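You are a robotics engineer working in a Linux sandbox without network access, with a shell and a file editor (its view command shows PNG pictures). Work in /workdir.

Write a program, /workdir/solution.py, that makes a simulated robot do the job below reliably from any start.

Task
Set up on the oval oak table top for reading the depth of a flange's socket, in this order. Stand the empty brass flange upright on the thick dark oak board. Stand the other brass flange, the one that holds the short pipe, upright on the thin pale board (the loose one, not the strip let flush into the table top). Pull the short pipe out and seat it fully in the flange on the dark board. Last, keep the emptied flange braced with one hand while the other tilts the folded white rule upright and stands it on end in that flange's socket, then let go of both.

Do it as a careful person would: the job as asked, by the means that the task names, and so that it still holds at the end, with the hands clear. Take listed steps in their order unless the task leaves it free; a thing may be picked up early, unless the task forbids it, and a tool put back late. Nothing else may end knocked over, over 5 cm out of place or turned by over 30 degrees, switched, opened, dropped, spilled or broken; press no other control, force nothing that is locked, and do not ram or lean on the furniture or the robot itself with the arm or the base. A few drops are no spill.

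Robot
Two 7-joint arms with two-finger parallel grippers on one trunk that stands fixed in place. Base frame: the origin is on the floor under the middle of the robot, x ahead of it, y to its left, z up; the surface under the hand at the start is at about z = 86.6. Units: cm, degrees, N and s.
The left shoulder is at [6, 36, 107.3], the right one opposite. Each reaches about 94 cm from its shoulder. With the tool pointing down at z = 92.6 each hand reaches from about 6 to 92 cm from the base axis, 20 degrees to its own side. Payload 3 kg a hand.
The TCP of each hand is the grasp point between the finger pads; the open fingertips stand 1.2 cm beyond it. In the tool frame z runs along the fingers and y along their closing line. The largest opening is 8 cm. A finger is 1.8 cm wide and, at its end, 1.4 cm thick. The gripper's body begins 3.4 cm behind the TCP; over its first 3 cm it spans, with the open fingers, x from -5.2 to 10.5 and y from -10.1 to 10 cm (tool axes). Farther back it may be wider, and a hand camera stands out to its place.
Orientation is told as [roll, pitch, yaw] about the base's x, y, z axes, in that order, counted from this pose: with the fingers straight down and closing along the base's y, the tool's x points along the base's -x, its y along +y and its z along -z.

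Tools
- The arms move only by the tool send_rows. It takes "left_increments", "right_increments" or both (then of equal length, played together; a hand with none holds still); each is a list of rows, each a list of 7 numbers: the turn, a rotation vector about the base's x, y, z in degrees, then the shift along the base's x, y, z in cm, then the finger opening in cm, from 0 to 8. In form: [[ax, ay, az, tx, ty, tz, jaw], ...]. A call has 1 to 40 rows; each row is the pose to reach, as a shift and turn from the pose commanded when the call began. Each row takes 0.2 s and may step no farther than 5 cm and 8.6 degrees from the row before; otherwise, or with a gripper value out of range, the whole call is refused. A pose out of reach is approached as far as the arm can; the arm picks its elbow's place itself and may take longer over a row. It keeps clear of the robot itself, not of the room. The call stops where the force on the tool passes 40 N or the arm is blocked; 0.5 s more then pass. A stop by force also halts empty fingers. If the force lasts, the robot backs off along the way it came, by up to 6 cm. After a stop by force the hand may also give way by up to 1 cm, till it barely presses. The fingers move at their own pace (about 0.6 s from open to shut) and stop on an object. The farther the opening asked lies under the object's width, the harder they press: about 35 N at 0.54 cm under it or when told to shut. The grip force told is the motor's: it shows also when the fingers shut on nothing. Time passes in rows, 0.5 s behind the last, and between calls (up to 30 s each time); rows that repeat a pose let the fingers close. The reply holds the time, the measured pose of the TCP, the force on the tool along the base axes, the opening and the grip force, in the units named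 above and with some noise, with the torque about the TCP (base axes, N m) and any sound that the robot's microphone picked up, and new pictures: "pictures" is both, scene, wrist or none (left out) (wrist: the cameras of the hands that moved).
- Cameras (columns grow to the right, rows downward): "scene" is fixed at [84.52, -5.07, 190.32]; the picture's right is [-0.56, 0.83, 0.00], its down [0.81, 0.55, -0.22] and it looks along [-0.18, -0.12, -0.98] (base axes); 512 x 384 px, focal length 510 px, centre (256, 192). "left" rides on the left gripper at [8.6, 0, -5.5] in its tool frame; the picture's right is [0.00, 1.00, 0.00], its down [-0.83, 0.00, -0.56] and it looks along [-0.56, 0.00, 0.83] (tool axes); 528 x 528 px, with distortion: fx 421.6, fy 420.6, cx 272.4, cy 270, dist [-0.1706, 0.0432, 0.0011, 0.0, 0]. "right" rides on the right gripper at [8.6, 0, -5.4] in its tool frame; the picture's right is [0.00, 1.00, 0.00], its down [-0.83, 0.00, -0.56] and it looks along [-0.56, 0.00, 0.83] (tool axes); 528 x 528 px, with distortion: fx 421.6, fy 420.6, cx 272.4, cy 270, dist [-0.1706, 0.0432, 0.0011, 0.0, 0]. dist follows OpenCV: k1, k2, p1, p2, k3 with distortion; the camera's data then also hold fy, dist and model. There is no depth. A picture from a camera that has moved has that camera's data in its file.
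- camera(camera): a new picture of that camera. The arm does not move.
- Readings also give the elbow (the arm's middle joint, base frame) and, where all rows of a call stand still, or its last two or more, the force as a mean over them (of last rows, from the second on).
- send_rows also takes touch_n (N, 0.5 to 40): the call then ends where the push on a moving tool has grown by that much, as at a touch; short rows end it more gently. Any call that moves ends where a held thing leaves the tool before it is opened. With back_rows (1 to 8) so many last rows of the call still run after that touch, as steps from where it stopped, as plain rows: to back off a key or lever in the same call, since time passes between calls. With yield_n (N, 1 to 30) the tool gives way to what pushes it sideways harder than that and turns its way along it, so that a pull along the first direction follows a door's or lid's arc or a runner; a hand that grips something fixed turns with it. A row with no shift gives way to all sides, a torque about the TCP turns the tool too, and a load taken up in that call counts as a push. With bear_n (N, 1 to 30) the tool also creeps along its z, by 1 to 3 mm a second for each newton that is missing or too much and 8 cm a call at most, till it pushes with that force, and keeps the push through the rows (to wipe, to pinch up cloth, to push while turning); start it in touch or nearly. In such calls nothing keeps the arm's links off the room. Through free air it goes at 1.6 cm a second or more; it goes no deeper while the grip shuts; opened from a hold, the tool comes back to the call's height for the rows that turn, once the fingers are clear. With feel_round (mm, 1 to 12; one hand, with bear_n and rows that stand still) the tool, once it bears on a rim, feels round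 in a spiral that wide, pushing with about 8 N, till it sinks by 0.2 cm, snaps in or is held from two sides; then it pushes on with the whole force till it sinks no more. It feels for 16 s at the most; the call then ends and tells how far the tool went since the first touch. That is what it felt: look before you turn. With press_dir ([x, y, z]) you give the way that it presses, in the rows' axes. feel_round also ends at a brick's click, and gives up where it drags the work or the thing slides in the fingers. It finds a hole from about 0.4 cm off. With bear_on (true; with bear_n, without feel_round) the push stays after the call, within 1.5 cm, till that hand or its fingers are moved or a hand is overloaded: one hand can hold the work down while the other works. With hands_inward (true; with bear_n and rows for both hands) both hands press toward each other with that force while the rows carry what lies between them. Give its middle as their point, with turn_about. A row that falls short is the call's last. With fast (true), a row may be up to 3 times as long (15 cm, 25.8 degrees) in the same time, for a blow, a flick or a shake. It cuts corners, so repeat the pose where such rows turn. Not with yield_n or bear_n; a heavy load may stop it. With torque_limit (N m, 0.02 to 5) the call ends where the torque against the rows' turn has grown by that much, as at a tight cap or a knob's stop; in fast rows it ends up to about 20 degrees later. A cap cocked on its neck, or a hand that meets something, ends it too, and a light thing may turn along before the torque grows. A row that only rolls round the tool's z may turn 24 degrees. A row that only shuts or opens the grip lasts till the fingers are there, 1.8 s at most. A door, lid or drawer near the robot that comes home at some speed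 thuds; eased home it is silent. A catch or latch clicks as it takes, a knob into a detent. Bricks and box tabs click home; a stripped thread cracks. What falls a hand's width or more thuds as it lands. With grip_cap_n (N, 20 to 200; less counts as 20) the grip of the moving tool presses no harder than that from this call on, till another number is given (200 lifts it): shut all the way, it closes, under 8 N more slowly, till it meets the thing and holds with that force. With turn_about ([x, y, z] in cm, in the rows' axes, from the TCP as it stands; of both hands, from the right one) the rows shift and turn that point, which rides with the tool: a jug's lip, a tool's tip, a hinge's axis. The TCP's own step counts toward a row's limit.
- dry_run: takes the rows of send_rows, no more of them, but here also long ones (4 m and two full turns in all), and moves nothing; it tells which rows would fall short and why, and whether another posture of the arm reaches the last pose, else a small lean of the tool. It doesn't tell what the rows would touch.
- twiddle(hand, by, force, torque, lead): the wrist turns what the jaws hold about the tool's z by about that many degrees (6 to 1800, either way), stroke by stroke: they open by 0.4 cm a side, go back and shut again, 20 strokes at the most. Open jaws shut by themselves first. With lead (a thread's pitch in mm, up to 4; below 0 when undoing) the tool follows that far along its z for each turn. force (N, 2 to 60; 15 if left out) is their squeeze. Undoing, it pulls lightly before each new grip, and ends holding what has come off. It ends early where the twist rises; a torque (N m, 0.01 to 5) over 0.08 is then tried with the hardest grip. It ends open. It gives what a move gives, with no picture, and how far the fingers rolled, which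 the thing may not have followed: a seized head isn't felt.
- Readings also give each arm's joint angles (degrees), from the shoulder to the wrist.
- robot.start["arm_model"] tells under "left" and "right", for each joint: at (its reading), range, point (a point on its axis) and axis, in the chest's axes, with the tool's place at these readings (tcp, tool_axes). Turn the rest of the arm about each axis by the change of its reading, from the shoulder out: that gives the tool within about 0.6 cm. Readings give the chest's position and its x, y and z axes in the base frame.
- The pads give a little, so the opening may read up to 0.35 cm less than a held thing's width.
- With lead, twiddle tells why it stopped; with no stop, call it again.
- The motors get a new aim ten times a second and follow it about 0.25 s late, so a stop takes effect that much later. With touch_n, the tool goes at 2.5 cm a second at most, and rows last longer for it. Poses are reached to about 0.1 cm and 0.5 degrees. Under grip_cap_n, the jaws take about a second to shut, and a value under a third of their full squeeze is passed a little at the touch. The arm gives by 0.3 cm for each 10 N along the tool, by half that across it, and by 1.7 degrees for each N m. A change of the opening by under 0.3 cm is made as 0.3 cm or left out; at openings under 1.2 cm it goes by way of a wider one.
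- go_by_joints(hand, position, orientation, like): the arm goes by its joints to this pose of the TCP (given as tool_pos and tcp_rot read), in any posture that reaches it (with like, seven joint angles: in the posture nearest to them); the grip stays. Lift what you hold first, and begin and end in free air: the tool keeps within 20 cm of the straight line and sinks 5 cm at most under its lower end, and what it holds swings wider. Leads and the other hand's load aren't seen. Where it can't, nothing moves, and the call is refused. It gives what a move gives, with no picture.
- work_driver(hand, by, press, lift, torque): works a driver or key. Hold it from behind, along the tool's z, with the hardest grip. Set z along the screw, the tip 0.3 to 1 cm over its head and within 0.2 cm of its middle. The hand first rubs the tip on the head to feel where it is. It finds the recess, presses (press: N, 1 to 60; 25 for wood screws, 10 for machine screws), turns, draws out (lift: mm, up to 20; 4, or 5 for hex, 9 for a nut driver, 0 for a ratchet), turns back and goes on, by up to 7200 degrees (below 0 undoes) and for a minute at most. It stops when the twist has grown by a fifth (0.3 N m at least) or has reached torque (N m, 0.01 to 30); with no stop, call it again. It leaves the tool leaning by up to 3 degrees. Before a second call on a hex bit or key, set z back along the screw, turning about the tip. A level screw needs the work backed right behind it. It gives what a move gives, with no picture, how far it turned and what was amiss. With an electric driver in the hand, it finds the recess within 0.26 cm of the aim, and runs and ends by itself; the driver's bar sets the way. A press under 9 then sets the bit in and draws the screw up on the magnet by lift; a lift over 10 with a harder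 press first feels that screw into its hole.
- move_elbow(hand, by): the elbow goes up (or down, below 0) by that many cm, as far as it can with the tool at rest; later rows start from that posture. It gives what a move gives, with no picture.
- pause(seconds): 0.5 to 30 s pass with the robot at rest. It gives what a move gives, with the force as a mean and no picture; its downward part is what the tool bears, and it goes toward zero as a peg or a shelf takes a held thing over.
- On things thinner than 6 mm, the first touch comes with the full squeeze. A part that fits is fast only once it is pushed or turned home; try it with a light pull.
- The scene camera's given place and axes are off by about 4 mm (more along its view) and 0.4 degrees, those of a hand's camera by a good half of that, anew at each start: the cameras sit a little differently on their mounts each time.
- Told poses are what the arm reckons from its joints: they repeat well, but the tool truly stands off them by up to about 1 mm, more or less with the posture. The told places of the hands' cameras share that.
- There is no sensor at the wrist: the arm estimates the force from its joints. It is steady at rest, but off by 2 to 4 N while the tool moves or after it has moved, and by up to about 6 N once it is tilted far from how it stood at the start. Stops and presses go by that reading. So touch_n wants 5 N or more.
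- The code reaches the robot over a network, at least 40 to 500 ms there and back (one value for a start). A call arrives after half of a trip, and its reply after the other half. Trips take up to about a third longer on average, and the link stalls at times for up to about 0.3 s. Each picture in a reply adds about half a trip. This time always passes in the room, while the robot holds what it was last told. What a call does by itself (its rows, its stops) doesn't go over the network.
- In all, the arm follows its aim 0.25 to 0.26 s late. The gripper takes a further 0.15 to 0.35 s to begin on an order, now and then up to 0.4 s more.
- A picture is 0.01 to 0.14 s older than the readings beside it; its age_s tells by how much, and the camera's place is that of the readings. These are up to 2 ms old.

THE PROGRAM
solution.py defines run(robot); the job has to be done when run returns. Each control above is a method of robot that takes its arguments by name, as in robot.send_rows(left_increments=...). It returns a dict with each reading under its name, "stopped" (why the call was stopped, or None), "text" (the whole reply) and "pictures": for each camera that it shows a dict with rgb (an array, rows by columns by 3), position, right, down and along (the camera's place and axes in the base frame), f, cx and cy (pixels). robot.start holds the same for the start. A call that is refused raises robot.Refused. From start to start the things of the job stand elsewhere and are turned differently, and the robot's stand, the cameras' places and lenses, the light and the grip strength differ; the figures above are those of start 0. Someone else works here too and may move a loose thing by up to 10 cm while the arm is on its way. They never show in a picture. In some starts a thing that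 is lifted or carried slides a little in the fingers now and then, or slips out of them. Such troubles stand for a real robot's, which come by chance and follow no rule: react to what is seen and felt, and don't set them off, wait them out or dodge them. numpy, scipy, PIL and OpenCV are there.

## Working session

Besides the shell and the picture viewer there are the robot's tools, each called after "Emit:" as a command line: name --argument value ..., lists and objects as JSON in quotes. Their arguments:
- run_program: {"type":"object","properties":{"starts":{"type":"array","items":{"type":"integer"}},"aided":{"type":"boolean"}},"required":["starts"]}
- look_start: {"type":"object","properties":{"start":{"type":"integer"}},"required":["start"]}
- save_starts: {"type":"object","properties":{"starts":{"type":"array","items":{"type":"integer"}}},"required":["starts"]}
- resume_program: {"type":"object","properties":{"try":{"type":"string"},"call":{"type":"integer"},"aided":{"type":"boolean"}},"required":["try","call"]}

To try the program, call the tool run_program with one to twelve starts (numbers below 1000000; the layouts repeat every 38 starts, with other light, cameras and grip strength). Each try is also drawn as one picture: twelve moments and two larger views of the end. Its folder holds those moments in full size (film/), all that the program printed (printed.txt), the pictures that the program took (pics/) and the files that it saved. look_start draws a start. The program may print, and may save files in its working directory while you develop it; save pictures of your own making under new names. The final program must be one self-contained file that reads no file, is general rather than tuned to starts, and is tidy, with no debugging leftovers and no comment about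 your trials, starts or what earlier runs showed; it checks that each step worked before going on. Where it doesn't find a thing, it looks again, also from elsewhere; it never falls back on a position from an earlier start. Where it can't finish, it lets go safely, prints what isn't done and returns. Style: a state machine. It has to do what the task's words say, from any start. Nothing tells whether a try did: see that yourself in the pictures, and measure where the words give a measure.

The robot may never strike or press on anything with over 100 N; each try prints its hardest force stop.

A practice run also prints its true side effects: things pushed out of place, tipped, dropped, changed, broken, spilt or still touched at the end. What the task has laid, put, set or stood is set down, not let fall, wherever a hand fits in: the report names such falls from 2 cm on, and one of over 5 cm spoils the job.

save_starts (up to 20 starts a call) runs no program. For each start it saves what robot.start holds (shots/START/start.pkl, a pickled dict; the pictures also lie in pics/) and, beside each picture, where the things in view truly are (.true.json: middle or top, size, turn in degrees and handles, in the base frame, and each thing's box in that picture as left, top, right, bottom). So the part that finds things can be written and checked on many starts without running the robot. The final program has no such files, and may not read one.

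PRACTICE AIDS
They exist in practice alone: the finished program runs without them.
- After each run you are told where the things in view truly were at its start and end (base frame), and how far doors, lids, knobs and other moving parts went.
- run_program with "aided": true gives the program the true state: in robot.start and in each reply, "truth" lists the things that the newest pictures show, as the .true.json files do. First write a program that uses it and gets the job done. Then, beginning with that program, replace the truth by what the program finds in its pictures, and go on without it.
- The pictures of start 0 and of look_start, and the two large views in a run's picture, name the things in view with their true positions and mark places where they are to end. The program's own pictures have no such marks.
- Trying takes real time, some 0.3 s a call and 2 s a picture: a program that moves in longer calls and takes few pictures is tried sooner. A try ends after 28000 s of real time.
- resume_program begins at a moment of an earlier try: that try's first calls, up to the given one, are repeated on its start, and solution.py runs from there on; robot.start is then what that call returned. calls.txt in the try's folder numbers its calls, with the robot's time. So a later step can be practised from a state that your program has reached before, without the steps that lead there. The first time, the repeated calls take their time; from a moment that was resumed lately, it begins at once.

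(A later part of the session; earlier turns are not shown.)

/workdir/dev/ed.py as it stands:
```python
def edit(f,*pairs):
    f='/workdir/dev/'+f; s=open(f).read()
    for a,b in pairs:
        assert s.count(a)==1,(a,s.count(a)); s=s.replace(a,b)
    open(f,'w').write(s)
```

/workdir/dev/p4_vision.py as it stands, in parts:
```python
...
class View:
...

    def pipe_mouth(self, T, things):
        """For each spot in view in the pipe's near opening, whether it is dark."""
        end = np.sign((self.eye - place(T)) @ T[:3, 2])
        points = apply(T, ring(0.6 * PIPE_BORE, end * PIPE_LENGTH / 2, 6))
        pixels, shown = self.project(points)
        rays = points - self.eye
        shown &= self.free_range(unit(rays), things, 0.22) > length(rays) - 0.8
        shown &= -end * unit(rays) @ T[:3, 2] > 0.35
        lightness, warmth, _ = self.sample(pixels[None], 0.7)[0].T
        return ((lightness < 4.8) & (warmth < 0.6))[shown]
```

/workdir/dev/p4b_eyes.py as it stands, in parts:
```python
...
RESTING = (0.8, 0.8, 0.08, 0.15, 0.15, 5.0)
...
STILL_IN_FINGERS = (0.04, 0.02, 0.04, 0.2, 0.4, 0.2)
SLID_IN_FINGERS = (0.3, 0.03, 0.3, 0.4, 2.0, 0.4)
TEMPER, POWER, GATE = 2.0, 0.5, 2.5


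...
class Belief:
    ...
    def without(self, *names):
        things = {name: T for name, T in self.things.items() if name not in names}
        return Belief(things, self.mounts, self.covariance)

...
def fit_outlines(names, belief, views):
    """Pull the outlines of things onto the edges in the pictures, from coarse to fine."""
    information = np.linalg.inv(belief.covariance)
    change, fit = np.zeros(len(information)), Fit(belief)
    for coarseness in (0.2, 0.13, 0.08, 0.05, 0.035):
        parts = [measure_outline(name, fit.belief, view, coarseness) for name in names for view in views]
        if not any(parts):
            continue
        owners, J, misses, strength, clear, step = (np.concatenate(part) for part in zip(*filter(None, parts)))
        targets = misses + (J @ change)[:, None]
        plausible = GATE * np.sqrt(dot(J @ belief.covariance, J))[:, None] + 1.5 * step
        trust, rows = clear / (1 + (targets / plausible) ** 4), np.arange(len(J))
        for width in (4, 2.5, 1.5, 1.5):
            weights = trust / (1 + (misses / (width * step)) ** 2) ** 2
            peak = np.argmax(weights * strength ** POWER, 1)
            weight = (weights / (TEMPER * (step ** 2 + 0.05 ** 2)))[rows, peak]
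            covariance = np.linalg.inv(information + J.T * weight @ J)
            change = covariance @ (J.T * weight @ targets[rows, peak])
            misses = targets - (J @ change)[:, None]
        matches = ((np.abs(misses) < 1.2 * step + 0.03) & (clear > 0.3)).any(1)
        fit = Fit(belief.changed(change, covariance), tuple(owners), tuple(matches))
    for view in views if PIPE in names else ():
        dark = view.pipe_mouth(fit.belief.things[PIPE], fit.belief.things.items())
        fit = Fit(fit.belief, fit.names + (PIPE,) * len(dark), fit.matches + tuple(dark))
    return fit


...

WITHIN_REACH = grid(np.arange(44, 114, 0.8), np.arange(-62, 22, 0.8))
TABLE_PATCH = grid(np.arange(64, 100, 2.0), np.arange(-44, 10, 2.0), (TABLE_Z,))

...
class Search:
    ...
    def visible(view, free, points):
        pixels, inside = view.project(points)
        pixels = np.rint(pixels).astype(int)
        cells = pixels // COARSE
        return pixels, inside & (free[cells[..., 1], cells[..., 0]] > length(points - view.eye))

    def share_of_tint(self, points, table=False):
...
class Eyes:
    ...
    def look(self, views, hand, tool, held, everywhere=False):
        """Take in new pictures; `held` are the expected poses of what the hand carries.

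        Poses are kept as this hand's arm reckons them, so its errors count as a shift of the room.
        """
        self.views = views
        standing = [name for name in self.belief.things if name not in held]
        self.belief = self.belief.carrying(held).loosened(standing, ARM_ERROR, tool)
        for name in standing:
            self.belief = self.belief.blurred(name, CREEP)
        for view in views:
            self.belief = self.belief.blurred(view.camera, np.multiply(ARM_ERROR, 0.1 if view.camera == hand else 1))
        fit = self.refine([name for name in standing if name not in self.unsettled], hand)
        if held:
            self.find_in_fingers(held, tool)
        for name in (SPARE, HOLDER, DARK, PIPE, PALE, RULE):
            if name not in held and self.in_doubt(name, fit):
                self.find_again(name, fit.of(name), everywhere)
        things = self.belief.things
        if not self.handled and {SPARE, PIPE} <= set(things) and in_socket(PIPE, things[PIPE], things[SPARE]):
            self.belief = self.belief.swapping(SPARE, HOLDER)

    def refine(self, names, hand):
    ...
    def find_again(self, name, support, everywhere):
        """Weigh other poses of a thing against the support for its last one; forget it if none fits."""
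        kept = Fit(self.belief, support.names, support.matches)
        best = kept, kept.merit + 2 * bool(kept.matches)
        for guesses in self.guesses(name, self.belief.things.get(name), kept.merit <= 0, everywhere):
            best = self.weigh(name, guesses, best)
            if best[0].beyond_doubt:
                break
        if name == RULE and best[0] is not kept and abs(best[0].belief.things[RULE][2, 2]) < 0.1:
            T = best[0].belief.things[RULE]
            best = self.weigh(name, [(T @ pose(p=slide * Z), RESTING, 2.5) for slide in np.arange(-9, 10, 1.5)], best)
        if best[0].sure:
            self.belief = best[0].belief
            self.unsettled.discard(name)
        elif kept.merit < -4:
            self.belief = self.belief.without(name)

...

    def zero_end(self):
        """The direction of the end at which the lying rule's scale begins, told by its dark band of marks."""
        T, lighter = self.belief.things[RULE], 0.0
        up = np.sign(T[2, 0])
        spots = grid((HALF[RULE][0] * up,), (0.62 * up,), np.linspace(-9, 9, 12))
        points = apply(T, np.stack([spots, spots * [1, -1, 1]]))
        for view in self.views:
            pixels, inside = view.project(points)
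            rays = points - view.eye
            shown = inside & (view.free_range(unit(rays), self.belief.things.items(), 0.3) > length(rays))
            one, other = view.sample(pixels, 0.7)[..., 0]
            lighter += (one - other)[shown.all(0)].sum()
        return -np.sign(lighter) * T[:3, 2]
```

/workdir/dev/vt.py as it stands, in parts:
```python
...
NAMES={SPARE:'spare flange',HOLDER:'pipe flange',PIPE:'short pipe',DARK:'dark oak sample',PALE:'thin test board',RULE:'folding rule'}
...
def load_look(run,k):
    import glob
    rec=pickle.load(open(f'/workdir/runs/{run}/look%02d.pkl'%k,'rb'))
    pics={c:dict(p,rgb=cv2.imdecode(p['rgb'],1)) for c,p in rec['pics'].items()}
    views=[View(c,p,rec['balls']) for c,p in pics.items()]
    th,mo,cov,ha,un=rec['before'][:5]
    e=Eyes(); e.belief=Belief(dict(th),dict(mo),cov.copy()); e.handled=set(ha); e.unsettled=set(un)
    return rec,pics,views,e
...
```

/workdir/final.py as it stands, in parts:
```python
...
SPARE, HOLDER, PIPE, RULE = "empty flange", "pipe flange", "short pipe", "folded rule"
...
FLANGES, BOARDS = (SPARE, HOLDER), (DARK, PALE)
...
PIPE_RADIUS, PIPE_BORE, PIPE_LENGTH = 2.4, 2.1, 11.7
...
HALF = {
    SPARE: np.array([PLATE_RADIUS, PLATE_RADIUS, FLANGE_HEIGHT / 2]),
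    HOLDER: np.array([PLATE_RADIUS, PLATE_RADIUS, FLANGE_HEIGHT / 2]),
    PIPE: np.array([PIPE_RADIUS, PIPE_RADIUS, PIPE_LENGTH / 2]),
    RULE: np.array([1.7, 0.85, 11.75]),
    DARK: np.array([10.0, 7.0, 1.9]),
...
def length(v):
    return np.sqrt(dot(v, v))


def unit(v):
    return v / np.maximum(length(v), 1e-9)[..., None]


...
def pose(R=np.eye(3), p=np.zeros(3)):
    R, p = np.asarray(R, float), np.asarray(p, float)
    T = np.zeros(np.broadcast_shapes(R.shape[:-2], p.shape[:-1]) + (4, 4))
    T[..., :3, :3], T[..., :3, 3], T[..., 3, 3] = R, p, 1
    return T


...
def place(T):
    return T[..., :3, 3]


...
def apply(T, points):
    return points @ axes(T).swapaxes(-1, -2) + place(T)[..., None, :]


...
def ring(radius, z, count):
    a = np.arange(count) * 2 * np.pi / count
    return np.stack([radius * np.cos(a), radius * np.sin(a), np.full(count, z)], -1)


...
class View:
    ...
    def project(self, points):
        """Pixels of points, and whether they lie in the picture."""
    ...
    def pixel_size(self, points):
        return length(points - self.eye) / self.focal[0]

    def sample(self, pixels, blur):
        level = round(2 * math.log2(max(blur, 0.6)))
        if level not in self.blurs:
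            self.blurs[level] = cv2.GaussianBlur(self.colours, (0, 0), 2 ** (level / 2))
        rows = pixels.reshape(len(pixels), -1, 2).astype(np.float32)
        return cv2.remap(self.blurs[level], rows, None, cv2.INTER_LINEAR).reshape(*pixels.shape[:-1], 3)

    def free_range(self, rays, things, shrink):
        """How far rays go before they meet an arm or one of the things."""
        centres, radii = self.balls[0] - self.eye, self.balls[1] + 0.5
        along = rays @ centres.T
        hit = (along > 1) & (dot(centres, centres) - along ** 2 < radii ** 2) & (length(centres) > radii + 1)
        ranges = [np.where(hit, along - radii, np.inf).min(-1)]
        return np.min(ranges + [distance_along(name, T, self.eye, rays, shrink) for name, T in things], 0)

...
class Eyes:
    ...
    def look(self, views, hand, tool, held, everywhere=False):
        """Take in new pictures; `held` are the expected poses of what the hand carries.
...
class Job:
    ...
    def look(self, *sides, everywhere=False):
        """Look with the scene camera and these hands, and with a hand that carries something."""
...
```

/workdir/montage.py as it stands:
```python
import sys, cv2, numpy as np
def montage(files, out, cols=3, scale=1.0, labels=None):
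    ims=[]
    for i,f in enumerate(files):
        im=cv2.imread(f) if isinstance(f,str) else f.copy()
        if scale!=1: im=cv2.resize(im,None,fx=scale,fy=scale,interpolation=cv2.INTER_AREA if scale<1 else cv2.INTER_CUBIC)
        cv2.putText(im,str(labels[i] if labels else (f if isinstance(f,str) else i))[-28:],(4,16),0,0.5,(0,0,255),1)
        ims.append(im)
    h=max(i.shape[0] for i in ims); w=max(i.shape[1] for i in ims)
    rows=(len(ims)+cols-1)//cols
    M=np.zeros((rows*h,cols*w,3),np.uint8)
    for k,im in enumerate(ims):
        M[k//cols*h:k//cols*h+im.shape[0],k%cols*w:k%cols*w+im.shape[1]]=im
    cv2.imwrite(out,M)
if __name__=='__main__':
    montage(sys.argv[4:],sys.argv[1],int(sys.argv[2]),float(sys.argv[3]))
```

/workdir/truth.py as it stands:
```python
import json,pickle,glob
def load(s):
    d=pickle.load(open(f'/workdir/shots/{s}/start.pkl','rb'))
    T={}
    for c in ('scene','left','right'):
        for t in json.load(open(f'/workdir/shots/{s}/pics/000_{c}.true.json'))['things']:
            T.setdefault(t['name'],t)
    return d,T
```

```bash
cd /workdir; grep -n -E "look [0-9]+|==|again|truth folded|TROUBLE" runs/014_start8/trace.txt | cut -c1-260 | head -60
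```

```text
1:== survey None right cpu 0
7:       again empty flange found  0.8s
8:       again pipe flange found  0.7s
9:       again dark board found  1.3s
10:       again short pipe found  0.1s
11:       again pale board found  5.3s
12:       again folded rule found  4.2s
13:     look 0 ['s', 'r', 'l']  | empty 69/74 e0.19 | hold 48/52 e0.27 | dark 77/78 e0.24 | tube 31/33 e0.26 | pale 56/68 e0.17 | rule 68/83 e0.12
14:== choose None right cpu 13
15:== approach empty flange right cpu 14
20:     look 1 ['s', 'r']  | empty 24/27 e0.16 (0.14 0.06 -0.05 tilt 0.0/0) | hold 34/35 e0.22 | dark 26/27 e0.23 | tube 17/17 e0.22 | pale 15/19 e0.12 | rule 0/0 e0.07
21:== grasp empty flange right cpu 15
24:     look 2 ['s', 'r']  | empty 12/12 e0.14 (0.11 0.08 -0.01 tilt 0.0/0) | hold 20/20 e0.23 | dark 24/24 e0.21 | tube 14/14 e0.22 | pale 9/9 e0.11 | rule 6/6 e0.06
26:== lift empty flange right cpu 15
30:     look 3 ['s', 'r']  | empty 14/14 e0.12 (0.04 0.09 -0.07 tilt 0.1/0) | hold 20/20 e0.21 | dark 22/22 e0.21 | tube 14/14 e0.21 | pale 13/14 e0.09 | rule 3/3 e0.04
31:== carry empty flange right cpu 16
35:     look 4 ['s', 'r', 'l']  | empty 23/24 e0.17 (0.15 0.07 -0.06 tilt 0.2/0) | hold 38/41 e0.26 | dark 30/34 e0.23 | tube 31/33 e0.26 | pale 36/43 e0.16 | rule 39/50 e0.09
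36:== set_down empty flange right cpu 17
41:== release empty flange right cpu 17
45:       again empty flange found  0.1s
46:       again folded rule found  0.3s
47:     look 5 ['s', 'r']  | empty 30/32 e0.07 (0.05 -0.01 -0.04 tilt 0.0/0) | hold 19/20 e0.26 | dark 28/28 e0.22 | tube 14/14 e0.25 | pale 16/16 e0.19 | rule 20/25 e5.65 ***
49:== choose empty flange right cpu 18
50:== approach pipe flange right cpu 18
56:     look 6 ['s', 'r']  | empty 19/23 e0.19 | hold 36/41 e0.11 (-0.02 0.05 -0.10 tilt 0.0/0) | dark 27/27 e0.15 | tube 33/34 e0.12 | pale 8/8 e0.22 | rule 7/7 e5.68 ***
57:== grasp pipe flange right cpu 19
60:     look 7 ['s', 'r']  | empty 18/23 e0.19 | hold 9/9 e0.11 (-0.03 0.04 -0.10 tilt 0.0/0) | dark 27/27 e0.15 | tube 12/13 e0.11 | pale 8/8 e0.22 | rule 5/8 e5.66 ***
62:== lift pipe flange right cpu 20
67:     look 8 ['s', 'r']  | empty 19/23 e0.21 | hold 9/9 e0.20 (0.04 0.06 -0.19 tilt 0.2/0) | dark 27/27 e0.17 | tube 12/13 e0.20 | pale 7/7 e0.21 | rule 8/11 e5.60 ***
68:== carry pipe flange right cpu 20
73:       again folded rule found  0.0s
74:     look 9 ['s', 'r', 'l']  | empty 38/42 e0.22 | hold 25/28 e0.13 (0.02 0.01 -0.13 tilt 0.4/0) | dark 48/49 e0.19 | tube 31/33 e0.12 | pale 18/28 e0.19 | rule 12/18 e5.56 ***
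75:== set_down pipe flange right cpu 22
82:== release pipe flange right cpu 22
86:       again pipe flange found  0.1s
87:       again short pipe found  0.1s
88:       again folded rule found  0.0s
89:     look 10 ['s', 'r']  | empty 20/23 e0.19 | hold 37/42 e0.16 (-0.13 0.04 -0.09 tilt 0.0/0) | dark 27/27 e0.17 | tube 33/34 e0.17 | pale 24/25 e0.14 | rule 7/12 e5.56 ***
91:== choose pipe flange right cpu 22
92:== approach short pipe right cpu 24
98:     look 11 ['s', 'r']  | empty 19/23 e0.24 (0.08 -0.21 -0.09 tilt 0.1/0) | hold 28/34 e0.13 | dark 27/27 e0.21 | tube 24/25 e0.11 (-0.04 0.05 -0.09 tilt 0.5/0) | pale 20/22 e0.15 | rule 7/9 e5.51 ***
99:== grasp short pipe right cpu 24
102:     look 12 ['s', 'r']  | empty 19/23 e0.24 (0.08 -0.20 -0.10 tilt 0.1/0) | hold 23/26 e0.12 | dark 27/27 e0.20 | tube 5/5 e0.10 (-0.04 0.06 -0.07 tilt 0.5/0) | pale 15/17 e0.13 | rule 11/15 e5.51 ***
104:== lift short pipe right cpu 25
108:     look 13 ['s', 'r']  | empty 19/23 e0.25 (0.05 -0.21 -0.13 tilt 0.1/0) | hold 21/22 e0.16 | dark 27/27 e0.22 | tube 9/9 e0.12 (-0.07 -0.03 -0.09 tilt 0.3/0) | pale 14/15 e0.16 | rule 9/12 e5.53 ***
109:== carry short pipe right cpu 26
114:     look 14 ['s', 'r', 'l']  | empty 38/45 e0.17 (-0.03 -0.10 -0.14 tilt 0.1/0) | hold 42/46 e0.19 | dark 42/46 e0.18 | tube 19/22 e0.14 (-0.11 -0.00 -0.09 tilt 0.3/0) | pale 26/32 e0.19 | rule 38/58 e5.65 ***
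115:== set_down short pipe right cpu 27
119:     look 15 ['s', 'r']  | empty 24/27 e0.18 (-0.06 -0.10 -0.14 tilt 0.1/0) | hold 20/22 e0.21 | dark 25/25 e0.18 | tube 9/10 e0.11 (-0.06 -0.04 -0.08 tilt 0.3/0) | pale 11/11 e0.20 | rule 18/25 e5.67 ***
124:== release short pipe right cpu 28
128:       again short pipe found  0.1s
129:     look 16 ['s', 'r']  | empty 31/35 e0.19 (-0.06 -0.10 -0.14 tilt 0.1/0) | hold 21/22 e0.21 | dark 29/30 e0.19 | tube 33/33 e0.15 (0.04 -0.04 -0.14 tilt 0.2/0) | pale 9/10 e0.20 | rule 19/25 e5.67 ***
131:== choose short pipe right cpu 28
134:== brace folded rule right cpu 33
139:     look 17 ['s', 'l']  | empty 16/18 e0.13 | hold 51/53 e0.15 (-0.09 0.12 -0.02 tilt 0.1/0) | dark 26/28 e0.13 | tube 14/14 e0.13 | pale 24/28 e0.11 | rule 33/51 e5.64 *** (-4.18 3.79 0.02 tilt 89.9/0)
142:     look 18 ['s', 'l']  | empty 16/18 e0.11 | hold 28/29 e0.15 (-0.07 0.13 -0.00 tilt 0.1/0) | dark 26/27 e0.09 | tube 14/14 e0.12 | pale 4/8 e0.10 | rule 38/54 e5.61 *** (-4.15 3.77 0.04 tilt 90.0/0)
144:== approach folded rule right cpu 34
149:     look 19 ['s', 'r']  | empty 16/18 e0.15 | hold 20/20 e0.08 (0.07 0.04 -0.03 tilt 0.2/0) | dark 26/27 e0.13 | tube 14/14 e0.17 | pale 14/16 e0.11 | rule 20/31 e5.56 *** (-4.09 3.77 0.02 tilt 90.0/0)
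150:== grasp folded rule right cpu 35
153:     look 20 ['s', 'r']  | empty 16/18 e0.18 | hold 13/13 e0.06 (0.05 0.02 -0.03 tilt 0.2/0) | dark 26/27 e0.13 | tube 14/14 e0.17 | pale 6/7 e0.09 | rule 10/16 e5.55 *** (-4.10 3.74 0.02 tilt 90.0/0)
```

```bash
cd /workdir; cat dev/sl.py dev/zl.py dev/rp.py; ls dev
```

```text
exec(open('/workdir/dev/vt.py').read())
show_look(sys.argv[1],list(map(int,sys.argv[2:])))
"""zl.py run name k[:cam] ... : re-run looks, zoom on a thing with the fitted outlines"""
exec(open('/workdir/dev/vt.py').read())
name={'S':SPARE,'H':HOLDER,'P':PIPE,'R':RULE,'D':DARK,'B':PALE}[sys.argv[2]]; ims=[]
for a in sys.argv[3:]:
    k,cam=(a.split(':')+['right'])[:2]; rec,pics,views,e=load_look(sys.argv[1],int(k))
    e.look(views,rec['hand'],rec['tool'],rec['held'],rec['state']=='survey'); v=[v for v in views if v.camera==cam][0]; v.pose=v.told@e.belief.mounts[cam]
    im=draw(v,pics[cam]['rgb'],e.belief.things,3); px,ins=v.project(apply(e.belief.things[name],SKIN[name])); px=px[ins]*3
    c=(px.min(0)+px.max(0))/2; sz=max((px.max(0)-px.min(0)).max()+60,200); s=640/sz
    ims.append(cv2.warpAffine(im,np.array([[s,0,320-s*c[0]],[0,s,320-s*c[1]]]),(640,640),flags=cv2.INTER_AREA))
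    print(k,{c:(place(T).round(2).tolist(),rotation_vector(axes(T)).round(2).tolist()) for c,T in e.belief.mounts.items()})
cv2.imwrite('/workdir/view/look.png',np.concatenate(ims,1))
"""replay the looks of runs with the current vision"""
exec(open('/workdir/dev/vt.py').read())
import glob,os
for k,v in os.environ.items():
    if k.startswith('V_'): globals()[k[2:]]=eval(v)
TOT=dict(err=[],close=[],rel=[],bad=0,again=0)
def tool_of(v):
    # the tool's pose from its camera's
    C=pose(np.array([[0,1,0],[-.829,0,-.559],[-.559,0,.829]]).T,[8.6,0,-5.45]); return v.told@inverse(C)
def replay(run,verbose,upto=99):
    e=Eyes(); prev=None; n=len(glob.glob(f'/workdir/runs/{run}/look*.pkl')); agains=[]; bad=[]; rel=[]
    old=e.find_again; oldg=e.guesses
    def again(name,*a): agains.append((k,name[:6])); old(name,*a)
    def guesses(name,last,*a):
        if k==0 and name!=PIPE: return [[(rec['after'][name],RESTING,0)]]
        return oldg(name,last,*a)
    e.find_again=again; e.guesses=guesses; washeld=set()
    for k in range(min(n,upto)):
        rec,pics,views,e0=load_look(run,k); held={}; cams=[v.camera for v in views]
        hand=rec.get('hand') or ('right' if 'right' in cams else 'left'); tool=rec['tool'] if rec['tool'] is not None else tool_of(views[cams.index(hand)])
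        if rec['held'] and not washeld:
            for name in rec['held']: e.belief.things[name]=likest(name,e.belief.things[name],e0.belief.things[name])
            e.took_hold(list(rec['held']),ptool); load={nm:inverse(ptool)@e.belief.things[nm] for nm in rec['held']}
        if rec['held']: held={nm:tool@T for nm,T in load.items()}
        elif washeld or e0.unsettled-e.unsettled:
            e.left_hand({nm:e0.belief.things[nm]@inverse(prev[nm])@likest(nm,e.belief.things[nm],prev[nm]) for nm in washeld|(e0.unsettled-e.unsettled) if nm in e0.belief.things and nm in prev})
        washeld=set(held)
        e.look(views,hand,tool,held,rec['state']=='survey'); prev=rec['after']; s=''; err={}; ptool=tool
        load={nm:inverse(tool)@e.belief.things[nm] for nm in held}
        f=fit_outlines(list(e.belief.things),e.belief,[views[cams.index(hand)]]); TOT['close']+=list(f.matches)
        for nm,T in e.belief.things.items():
            g=f.of(nm); s+=' | %s %d/%d'%(nm.split()[nm in(PIPE,RULE)][:5],sum(g.matches),len(g.matches))
            if NAMES[nm] in rec['truth']:
                d=place(T)-rec['truth'][NAMES[nm]]['centre']-[0,0,0.04]; err[nm]=d; s+=' e%.2f'%length(d)
                if nm==rec['name']: TOT['err'].append(min(length(d),1))
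                if length(d)>0.7: bad.append((k,nm[:6],round(float(length(d)),1)))
        if PIPE in held and SPARE in err and PIPE in err and rec['state'] in('set_down',): rel.append((err[PIPE]-err[SPARE]).round(2).tolist()); TOT['rel'].append(err[PIPE]-err[SPARE])
        if verbose: print(k,rec['state'],s,place(e.belief.mounts['right']))
    TOT['bad']+=len(bad); TOT['again']+=len([a for a in agains if a[0]])
    if '-q' not in sys.argv:
        print(run,'mount',place(e.belief.mounts['right']),'again',' '.join('%d:%s'%a for a in agains if a[0])); print('  bad',bad[:12]); print('  pipe-flange',rel[:3],flush=True)
for pat in sys.argv[1:]:
    if pat[0]!='-':
        for d in sorted(glob.glob('/workdir/runs/'+pat)): replay(os.path.basename(d),'-v' in sys.argv)
print({k:v for k,v in os.environ.items() if k.startswith('V_')},'err %.3f  support %.3f rel rms %s bad %d again %d'%(np.mean(TOT['err']),np.mean(TOT['close']),np.sqrt(np.mean(np.square(TOT['rel']),0)).round(3),TOT['bad'],TOT['again']))
aided_eyes.py
base.py
e1.py
e2.py
e3.py
ed.py
hy.py
kin0.py
p1_geo.py
p2_arm.py
p3_plan.py
p4_vision.py
p4b_eyes.py
p5_body.py
p6_job.py
rp.py
sl.py
slides.py
sum.py
t1.py
t10.py
t11.py
t12.py
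t13.py
t14.py
t2.py
t3.py
t4.py
t5.py
t6.py
t7.py
t8.py
t9.py
tail_aided.py
tail_dev.py
tr.sh
vt.py
zl.py
```

```bash
cd /workdir; export OMP_NUM_THREADS=1 OPENBLAS_NUM_THREADS=1; cat dev/vt.py; python3 dev/sl.py 014_start8 5
```

```text
import sys,time,pickle
sys.path.insert(0,'/workdir')
for f in ('p1_geo','p2_arm','p3_plan','p4_vision','p4b_eyes'): exec(open(f'/workdir/dev/{f}.py').read())
import truth as TR
from montage import montage
np.set_printoptions(precision=2,suppress=True,linewidth=200)
NAMES={SPARE:'spare flange',HOLDER:'pipe flange',PIPE:'short pipe',DARK:'dark oak sample',PALE:'thin test board',RULE:'folding rule'}
def world_of(T):
    W={}
    for n,tn in NAMES.items():
        if tn not in T: continue
        t=T[tn]; c=np.array(t['centre'],float)
        if n==RULE:
            if t['foot_top_z'][1]-t['foot_top_z'][0]>20: R=np.eye(3)
            else: R=turn(Z,float(t['yaw']))@turn(Y,90.)@turn(Z,90.*(t['tilt']>45))
        elif n in STACKS: R=np.eye(3); c[2]=t['foot_top_z'][0]+HALF[n][2]
        else: R=turn(Z,t['yaw']+90.*(n==DARK))
        W[n]=pose(R,c)
    return W
def balls_of(arms,r):
    b=[arms[s].balls(np.array(r[s+'_joint angles'],float),r[s+'_width']) for s in('left','right')]
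    return tuple(np.concatenate(x) for x in zip(*b))
def draw(view,rgb,W,scale=2):
    im=cv2.resize(cv2.cvtColor(rgb,cv2.COLOR_RGB2BGR),None,fx=scale,fy=scale,interpolation=cv2.INTER_CUBIC)
    for n,T in W.items():
        p,a,sh=OUTLINES[n].seen_from(view.eye,T,0); rays=p-view.eye
        sh&=view.free_range(unit(rays),W.items(),0.22)>length(rays)-0.4
        px,ins=view.project(p)
        for q in px[sh&ins]: cv2.circle(im,tuple(np.round(((q+.5)*scale-.5)*16).astype(int).tolist()),20,(255,0,0) if n!=PIPE else (0,0,255),-1,cv2.LINE_AA,4)
    return im
def fresh():
    sp=np.concatenate([LOOSE]*6+[MOUNTING[c] for c in CAMERAS])
    return Belief({}, {c:np.eye(4) for c in CAMERAS}, np.diag(sp**2))
def rect(view,rgb,name,T,W,step=0.02,reach=25):
    """profiles per stretch as colour strips"""
    points,across,shown=OUTLINES[name].seen_from(view.eye,T,0); rays=points-view.eye
    shown&=view.free_range(unit(rays),W.items(),0.22)>length(rays)-0.4
    o=OUTLINES[name]; sg=np.sign(dot(across,(o.a+o.b)@axes(T).T))
    off=step*np.arange(-reach,reach+1)
    px,ins=view.project(points[:,:,None]+off[:,None]*(across*sg[...,None])[:,:,None]); shown&=ins.all(-1)
    im=cv2.remap(cv2.cvtColor(rgb,cv2.COLOR_RGB2BGR),px.reshape(-1,len(off),2).astype(np.float32),None,cv2.INTER_LINEAR)
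    im[~shown.ravel()]=0
    im=cv2.resize(im,None,fx=3,fy=4,interpolation=cv2.INTER_NEAREST); im[::3,reach*3+1]=(255,0,0)
    return im
def load_look(run,k):
    import glob
    rec=pickle.load(open(f'/workdir/runs/{run}/look%02d.pkl'%k,'rb'))
    pics={c:dict(p,rgb=cv2.imdecode(p['rgb'],1)) for c,p in rec['pics'].items()}
    views=[View(c,p,rec['balls']) for c,p in pics.items()]
    th,mo,cov,ha,un=rec['before'][:5]
    e=Eyes(); e.belief=Belief(dict(th),dict(mo),cov.copy()); e.handled=set(ha); e.unsettled=set(un)
    return rec,pics,views,e
def show_look(run,ks,out='/workdir/view/look.png',scale=1.25,which='after'):
    ims=[]
    for k in ks:
        rec,pics,views,e=load_look(run,k); row=[]
        for v in views:
            v.pose=v.told@rec.get('mounts',e.belief.mounts)[v.camera]
            im=draw(v,pics[v.camera]['rgb'],rec[which] if which=='after' else e.belief.things,scale)
            pad=np.zeros((int(528*scale),int(528*scale),3),np.uint8); pad[:im.shape[0],:im.shape[1]]=im; row.append(pad)
        ims.append(np.concatenate(row,1))
    w=max(i.shape[1] for i in ims)
    cv2.imwrite(out,np.concatenate([np.pad(i,((0,0),(0,w-i.shape[1]),(0,0))) for i in ims],0))
```

View /workdir/view/look.png

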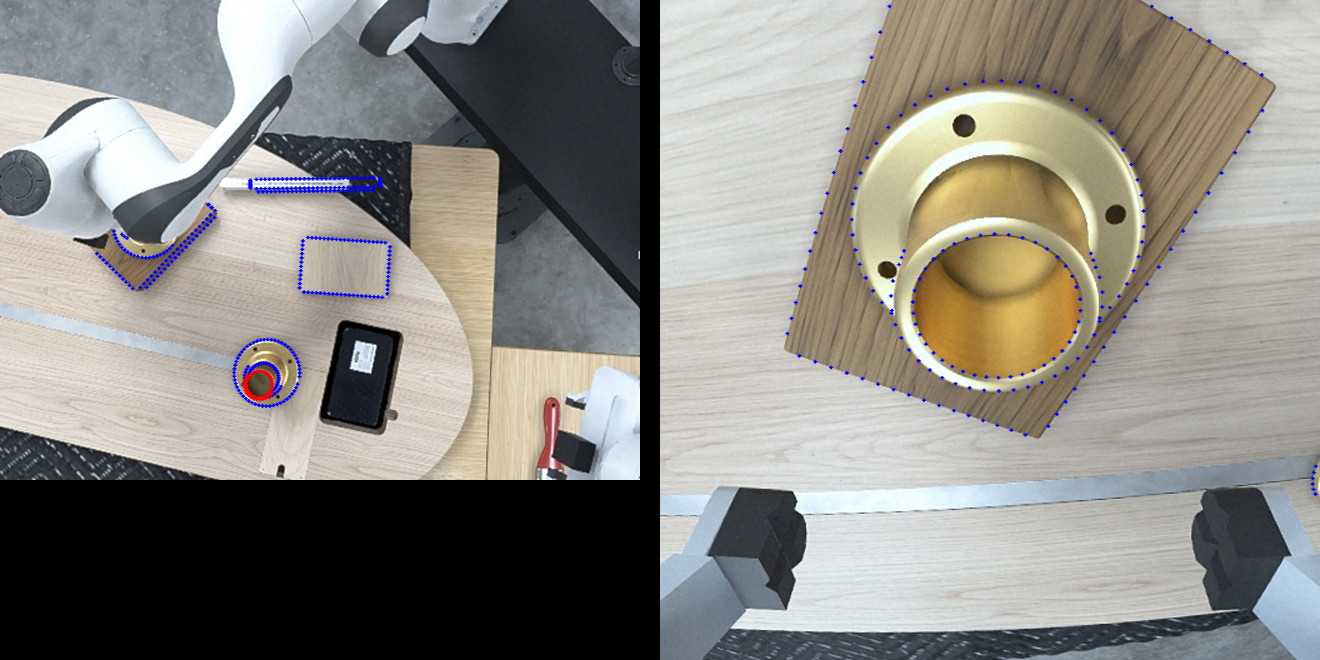

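```bash
cd /workdir; export OMP_NUM_THREADS=1 OPENBLAS_NUM_THREADS=1; cat > dev/t15.py <<'EOF'
exec(open('/workdir/dev/vt.py').read())
rec,pics,views,e=load_look(sys.argv[1],int(sys.argv[2]))
oldw=e.weigh; oldf=e.find_again
def weigh(name,guesses,best):
    guesses=list(guesses)
    if name==RULE:
        for g in guesses:
            f,r=oldw(name,[g],None); print('   ',place(g[0]),'->',place(f.belief.things[RULE]),sum(f.matches),len(f.matches),'rank %.1f'%r)
    return oldw(name,guesses,best)
def fa(name,support,ev):
    print(name,sum(support.matches),len(support.matches)); oldf(name,support,ev)
e.weigh=weigh; e.find_again=fa
e.look(views,rec['hand'],rec['tool'],rec['held'],rec['state']=='survey')
print(rec['truth'][NAMES[RULE]])
EOF
python3 dev/t15.py 014_start8 5; ls runs | tail -50
```

```text
empty flange 0 0
folded rule 10 20
    [ 59.11 -27.11  92.1 ] -> [ 59.17 -26.96  92.1 ] 13 20 rank 4.0
    [ 66.06 -32.76  92.1 ] -> [ 65.86 -32.64  92.1 ] 9 16 rank -0.7
    [ 64.91 -31.79  92.1 ] -> [ 65.02 -31.85  92.1 ] 11 17 rank 0.8
    [ 63.76 -30.82  92.1 ] -> [ 63.74 -30.78  92.1 ] 10 16 rank 0.3
    [ 62.61 -29.86  92.1 ] -> [ 62.49 -29.76  92.1 ] 11 16 rank 1.3
    [ 61.47 -28.89  92.1 ] -> [ 61.57 -28.95  92.1 ] 11 17 rank 0.8
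    [ 60.32 -27.92  92.1 ] -> [ 60.17 -27.73  92.1 ] 14 19 rank 2.9
    [ 59.17 -26.96  92.1 ] -> [ 59.18 -26.95  92.1 ] 14 20 rank 2.5
    [ 58.03 -25.99  92.1 ] -> [ 58.01 -25.97  92.1 ] 14 21 rank 2.0
    [ 56.88 -25.02  92.1 ] -> [ 56.96 -25.06  92.1 ] 18 23 rank 5.2
    [ 55.73 -24.06  92.1 ] -> [ 55.56 -23.82  92.1 ] 18 25 rank 4.2
    [ 54.59 -23.09  92.1 ] -> [ 54.97 -23.34  92.1 ] 21 25 rank 7.2
    [ 53.44 -22.12  92.1 ] -> [ 53.07 -21.82  92.1 ] 15 25 rank 1.2
    [ 52.29 -21.16  92.1 ] -> [ 52.49 -21.2   92.1 ] 20 25 rank 6.2
{'name': 'folding rule', 'centre': [59.1, -27.2, 92.1], 'size': [23.5, 1.7, 3.4], 'yaw': 139.0, 'tilt': 0, 'foot_top_z': [90.4, 93.8]}
004_start1
004_start2
005_start21
006_start2
007_start10
007_start11
007_start3
007_start4
007_start6
007_start7
007_start8
007_start9
008_start2
008_start3
009_start2
009_start3
010_start0
010_start1
010_start10
010_start33
010_start4
010_start7
011_start0
011_start11
011_start12
011_start13
011_start14
011_start15
011_start16
011_start25
011_start5
011_start6
011_start8
011_start9
012_start17
012_start18
012_start19
012_start20
012_start21
012_start22
012_start23
012_start33
013_start24
013_start26
013_start27
013_start28
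013_start29
013_start30
014_start4
014_start8
```

```bash
cd /workdir; export OMP_NUM_THREADS=1 OPENBLAS_NUM_THREADS=1; cat > dev/t16.py <<'EOF'
exec(open('/workdir/dev/vt.py').read())
import glob,os
rows=[]; strips=[]
for d in sorted(glob.glob('/workdir/runs/01[124]_*')):
    run=os.path.basename(d)
    for k in range(len(glob.glob(d+'/look*.pkl'))):
        if k%3: continue
        rec,pics,views,e=load_look(run,k)
        if RULE in rec['held'] or RULE not in rec['after'] or NAMES[RULE] not in rec['truth']: continue
        T=rec['after'][RULE]
        if abs(T[2,2])>0.1: continue
        if length(place(T)-rec['truth'][NAMES[RULE]]['centre'])>0.6: continue
        zs=np.r_[-15,-14,-13,np.linspace(-10.5,10.5,15),13,14,15]
        up=np.sign(T[2,0])
        for v in views:
            v.pose=v.told@rec['mounts'][v.camera]
            pts=apply(T,np.c_[0*zs+1.7*up,0*zs,zs]); px,ins=v.project(pts); rays=pts-v.eye
            ins&=v.free_range(unit(rays),[t for t in rec['after'].items() if t[0]!=RULE],-0.2)>length(rays)
            if ins[3:-3].sum()<6: continue
            c=v.sample(px[None],0.3/v.pixel_size(place(T)))[0]; med=np.median(c[3:-3][ins[3:-3]],0)
            dd=np.where(ins[:,None],c-med,np.nan); rows.append((run,k,v.camera,dd,med))
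pickle.dump(rows,open('/tmp/rule_rows.pkl','wb'))
for cam in ('scene','right','left'):
    D=np.array([r[3] for r in rows if r[2]==cam]); print(cam,len(D))
    for nm,part in (('inside',D[:,3:-3]),('outside',np.concatenate([D[:,:3],D[:,-3:]],1))):
        print('  ',nm); print(np.nanpercentile(part.reshape(-1,3),[0.5,2,10,50,90,98,99.5],axis=0).T.round(3))
EOF
python3 dev/t16.py
```

```text
scene 137
   inside
[[-0.18 -0.12 -0.06  0.    0.07  0.13  0.16]
 [-0.04 -0.03 -0.01  0.    0.04  0.07  0.1 ]
 [-0.05 -0.04 -0.02  0.    0.01  0.02  0.04]]
   outside
[[-1.33 -1.27 -1.16 -0.14  0.04  0.09  0.12]
 [-0.16 -0.15 -0.11  0.14  0.2   0.27  0.41]
 [-0.08 -0.07 -0.05 -0.01  0.    0.01  0.02]]
right 40
   inside
[[-0.29 -0.17 -0.08  0.    0.05  0.11  0.19]
 [-0.03 -0.02 -0.01  0.    0.07  0.12  0.15]
 [-0.07 -0.07 -0.02  0.    0.    0.03  0.04]]
   outside
[[-1.46 -1.32 -1.21 -0.18  0.04  0.07  0.07]
 [-0.17 -0.15 -0.13  0.17  0.24  0.41  0.5 ]
 [-0.09 -0.08 -0.05 -0.01  0.01  0.04  0.07]]
left 58
   inside
[[-0.16 -0.11 -0.05  0.    0.05  0.09  0.11]
 [-0.1  -0.04 -0.02  0.    0.03  0.06  0.12]
 [-0.04 -0.03 -0.02  0.    0.    0.02  0.04]]
   outside
[[-1.61 -1.46 -1.08 -0.35  0.02  0.06  0.09]
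 [-1.78 -1.5  -0.14  0.08  0.27  0.57  0.58]
 [-0.51 -0.16 -0.08 -0.02  0.01  0.18  0.35]]
```

```bash
cd /workdir; export OMP_NUM_THREADS=1 OPENBLAS_NUM_THREADS=1; cat > dev/t17.py <<'EOF'
exec(open('/workdir/dev/vt.py').read())
import glob,os
def slide_of(T,views,things,tol=(0.4,0.09,0.1),need=4):
    along=np.arange(-24,24.1,0.5); points=apply(T,along[:,None]*Z); alike=np.zeros(len(along))
    for v in views:
        px,shown=v.project(points); rays=points-v.eye
        shown&=v.free_range(unit(rays),things,-0.2)>length(rays)
        mid=shown&(np.abs(along)<HALF[RULE][2])
        if mid.sum()>14:
            c=v.sample(px[None],0.3/v.pixel_size(place(T)))[0]
            alike+=shown*np.clip(2*(1-length((c-np.median(c[mid],0))/tol)),-1,1)
    slides=np.arange(-12,12.1,0.5); sc=(np.abs(along-slides[:,None])<HALF[RULE][2])@alike
    sc=sc-0.5*np.abs(slides)-need*(slides!=0)
    return slides[np.argmax(sc)]
res=[]
for d in sorted(glob.glob('/workdir/runs/01[1234]_*')):
    run=os.path.basename(d)
    for k in range(len(glob.glob(d+'/look*.pkl'))):
        rec,pics,views,e=load_look(run,k)
        if RULE in rec['held'] or RULE not in rec['after'] or NAMES[RULE] not in rec['truth']: continue
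        T=rec['after'][RULE]
        if abs(T[2,2])>0.1: continue
        err=(np.array(rec['truth'][NAMES[RULE]]['centre'])-place(T))@T[:3,2]
        T=T@pose(p=err*Z)
        if length(place(T)-rec['truth'][NAMES[RULE]]['centre'])>0.6: continue
        for v in views: v.pose=v.told@rec['mounts'][v.camera]
        th=[t for t in rec['after'].items() if t[0]!=RULE and t[0] not in BOARDS]
        res.append((run,k,rec['state'],rec['name'],[o+slide_of(T@pose(p=o*Z),views,th) for o in (0,-6,-3,3,6)]))
A=np.array([r[4] for r in res]); print(len(A),'false',[(r[0],r[1],r[4][0]) for r in res if abs(r[4][0])>0])
print('recovered',(np.abs(A)<=1).mean(0))
for st in ('survey','approach','brace','grasp'):
    m=np.array([r[2]==st and (st=='survey' or r[3]==RULE) for r in res]); print(st,m.sum(),(np.abs(A[m])<=1).mean(0))
print([(r[0],r[1],r[4]) for r in res if r[1]==0 and np.abs(r[4]).max()>1])
EOF
python3 dev/t17.py
```

```text
711 false [('011_start12', 20, np.float64(-4.5)), ('011_start13', 20, np.float64(-11.5)), ('011_start16', 20, np.float64(-4.0))]
recovered [1.   0.64 0.52 0.66 0.71]
survey 70 [1. 1. 1. 1. 1.]
approach 27 [1.   0.74 0.7  0.48 0.52]
brace 52 [1.   0.92 0.83 0.98 0.98]
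grasp 27 [0.89 0.26 0.19 0.3  0.19]
[]
```

```bash
cd /workdir; export OMP_NUM_THREADS=1 OPENBLAS_NUM_THREADS=1; cat > /tmp/e.py <<'EOF'
exec(open('/workdir/dev/ed.py').read())
edit('p4_vision.py',
('''    def pipe_mouth(self, T, things):
        """For each spot in view in the pipe's near opening, whether it is dark."""
        end = np.sign((self.eye - place(T)) @ T[:3, 2])
        points = apply(T, ring(0.6 * PIPE_BORE, end * PIPE_LENGTH / 2, 6))
        pixels, shown = self.project(points)
        rays = points - self.eye
        shown &= self.free_range(unit(rays), things, 0.22) > length(rays) - 0.8
        shown &= -end * unit(rays) @ T[:3, 2] > 0.35
        lightness, warmth, _ = self.sample(pixels[None], 0.7)[0].T
        return ((lightness < 4.8) & (warmth < 0.6))[shown]''',
'''    def spots(self, points, things, shrink, slack=0.0, blur=0.7):
        """Colours at points, and whether they are in view."""
        pixels, shown = self.project(points)
        rays = points - self.eye
        shown &= self.free_range(unit(rays), things, shrink) > length(rays) - slack
        return self.sample(pixels, blur), shown

    def pipe_mouth(self, T, things):
        """For each spot in view in the pipe's near opening, whether it is dark."""
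        end = np.sign((self.eye - place(T)) @ T[:3, 2])
        points = apply(T, ring(0.6 * PIPE_BORE, end * PIPE_LENGTH / 2, 6))
        colours, shown = self.spots(points, things, 0.22, slack=0.8)
        shown &= end * unit(self.eye - points) @ T[:3, 2] > 0.35
        return ((colours[:, 0] < 4.8) & (colours[:, 1] < 0.6))[shown]'''))
edit('p4b_eyes.py',
('''SLID_IN_FINGERS = (0.3, 0.03, 0.3, 0.4, 2.0, 0.4)
TEMPER, POWER, GATE = 2.0, 0.5, 2.5
''','''SLID_IN_FINGERS = (0.3, 0.03, 0.3, 0.4, 2.0, 0.4)
'''),
('plausible = GATE * np.sqrt','plausible = 2.5 * np.sqrt'),
('weights * strength ** POWER','weights * np.sqrt(strength)'),
('(TEMPER * (step ** 2','(2 * (step ** 2'),
('''        if name == RULE and best[0] is not kept and abs(best[0].belief.things[RULE][2, 2]) < 0.1:
            T = best[0].belief.things[RULE]
            best = self.weigh(name, [(T @ pose(p=slide * Z), RESTING, 2.5) for slide in np.arange(-9, 10, 1.5)], best)
''',''),
('''        things = self.belief.things
        if not self.handled and''','''        things = self.belief.things
        if RULE in things and RULE not in held and abs(things[RULE][2, 2]) < 0.1:
            self.find_rule_ends()
        if not self.handled and'''),
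('''    def zero_end(self):''','''    def find_rule_ends(self):
        """Place the lying rule along its length by its colour, since its long edges fit at any place."""
        T, half = self.belief.things[RULE], HALF[RULE][2]
        along, slides = np.arange(-24, 24.1, 0.5), np.arange(-12, 12.1, 0.5)
        others, alike = self.belief.without(RULE, *BOARDS).things.items(), np.zeros(len(along))
        for view in self.views:
            colours, shown = view.spots(apply(T, along[:, None] * Z), others, -0.2,
                                        blur=0.3 / view.pixel_size(place(T)))
            own = colours[shown & (np.abs(along) < half)]
            if len(own) > 14 and length(view.eye - place(T)) > 25:
                unlike = length((colours - np.median(own, 0)) / RULE_COLOUR_SPREAD)
                alike += shown * np.clip(2 - 2 * unlike, -1, 1)
        scores = (np.abs(along - slides[:, None]) < half) @ alike - 0.5 * np.abs(slides) - 4 * (slides != 0)
        slide = slides[np.argmax(scores)]
        if slide:
            self.belief = self.weigh(RULE, [(T @ pose(p=slide * Z), RESTING, 0)], None)[0].belief

    def zero_end(self):'''),
('''            pixels, inside = view.project(points)
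            rays = points - view.eye
            shown = inside & (view.free_range(unit(rays), self.belief.things.items(), 0.3) > length(rays))
            one, other = view.sample(pixels, 0.7)[..., 0]
            lighter += (one - other)[shown.all(0)].sum()''',
'''            (one, other), shown = view.spots(points, self.belief.things.items(), 0.3)
            lighter += (one - other)[shown.all(0), 0].sum()'''),
('''
WITHIN_REACH =''','''RULE_COLOUR_SPREAD = (0.4, 0.09, 0.1)

WITHIN_REACH ='''))
EOF
python3 /tmp/e.py; grep -n "RULE_COLOUR" -B3 -A3 dev/p4b_eyes.py | head -30; cat dev/t5.py; python3 dev/rp.py 014_start8 '011_start1[236]'
```

```text
182-         DARK: ((-0.9, 0.12, -0.04), (-0.18, 0.6, 0.1)),
183-         PALE: ((-0.3, -0.06, -0.02), (0.12, 0.12, 0.06)),
184-         RULE: ((-0.55, -0.35, -0.06), (0.25, -0.04, 0.05))}
185:RULE_COLOUR_SPREAD = (0.4, 0.09, 0.1)
186-
187-WITHIN_REACH = grid(np.arange(44, 114, 0.8), np.arange(-62, 22, 0.8))
188-TABLE_PATCH = grid(np.arange(64, 100, 2.0), np.arange(-44, 10, 2.0), (TABLE_Z,))
--
442-                                        blur=0.3 / view.pixel_size(place(T)))
443-            own = colours[shown & (np.abs(along) < half)]
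444-            if len(own) > 14 and length(view.eye - place(T)) > 25:
445:                unlike = length((colours - np.median(own, 0)) / RULE_COLOUR_SPREAD)
446-                alike += shown * np.clip(2 - 2 * unlike, -1, 1)
447-        scores = (np.abs(along - slides[:, None]) < half) @ alike - 0.5 * np.abs(slides) - 4 * (slides != 0)
448-        slide = slides[np.argmax(scores)]
exec(open('/workdir/dev/vt.py').read())
import resource
for s in map(int,sys.argv[1:]):
    d,T=TR.load(s); W=world_of(T); arms={k:Arm(k,d) for k in('left','right')}
    views=[View(cam,pic,balls_of(arms,d)) for cam,pic in d['pictures'].items()]
    e=Eyes(); t=time.time(); e.look(views,'right',from_told(d['right_tool_pos'],d['right_tcp_rot']),{},True); out=''
    for n in W:
        if n not in e.belief.things: out+=' | %s MISSING'%n; continue
        f=fit_outlines([n],e.belief,views); er=displacement(n,W[n],e.belief.things[n])
        out+=' | %s %d/%d e%.2f%s'%(n[:7],sum(f.matches),len(f.matches),er,' ***' if er>0.8 else '')
    z=e.zero_end()@W[RULE][:3,2] if RULE in e.belief.things else 9
    print(s,'%.1fs'%(time.time()-t),out,'zero %.0f'%z,flush=True)
print(resource.getrusage(0).ru_maxrss/1e3)
014_start8 mount [ 0.06 -0.01  0.06] again 5:empty  5:folded 9:folded 10:pipe f 10:short  10:folded 11:folded 13:folded 16:short  27:folded 28:folded 32:folded 34:pipe f 37:folded
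  bad [(24, 'folded', 0.7), (25, 'folded', 0.7), (27, 'folded', 5.9), (28, 'folded', 6.2), (29, 'folded', 6.2), (30, 'folded', 6.2), (31, 'folded', 6.3), (32, 'folded', 6.4), (33, 'folded', 6.3), (34, 'folded', 6.2), (35, 'folded', 6.3), (36, 'folded', 6.3)]
  pipe-flange [[-0.01, 0.06, 0.07]]
011_start12 mount [ 0.22 -0.07 -0.16] again 5:empty  10:pipe f 10:short  16:short  24:folded
  bad []
  pipe-flange [[-0.04, -0.04, 0.13]]
011_start13 mount [ 0.07 -0.03  0.26] again 5:empty  5:folded 9:folded 10:pipe f 10:short  14:folded 16:short  24:folded
  bad [(20, 'folded', 11.3), (21, 'folded', 11.3), (22, 'folded', 11.4), (23, 'folded', 11.4), (24, 'folded', 1.0), (25, 'folded', 1.0)]
  pipe-flange [[0.12, 0.02, 0.05]]
011_start16 mount [ 0.12 -0.07 -0.32] again 5:empty  10:pipe f 10:short  16:short  24:folded
  bad []
  pipe-flange [[-0.03, -0.04, 0.12]]
{} err 0.267  support 0.890 rel rms [0.07 0.04 0.1 ] bad 18 again 32
```

```bash
cd /workdir; export OMP_NUM_THREADS=1 OPENBLAS_NUM_THREADS=1; python3 dev/sl.py 011_start13 20
```

```text
(no output)
```

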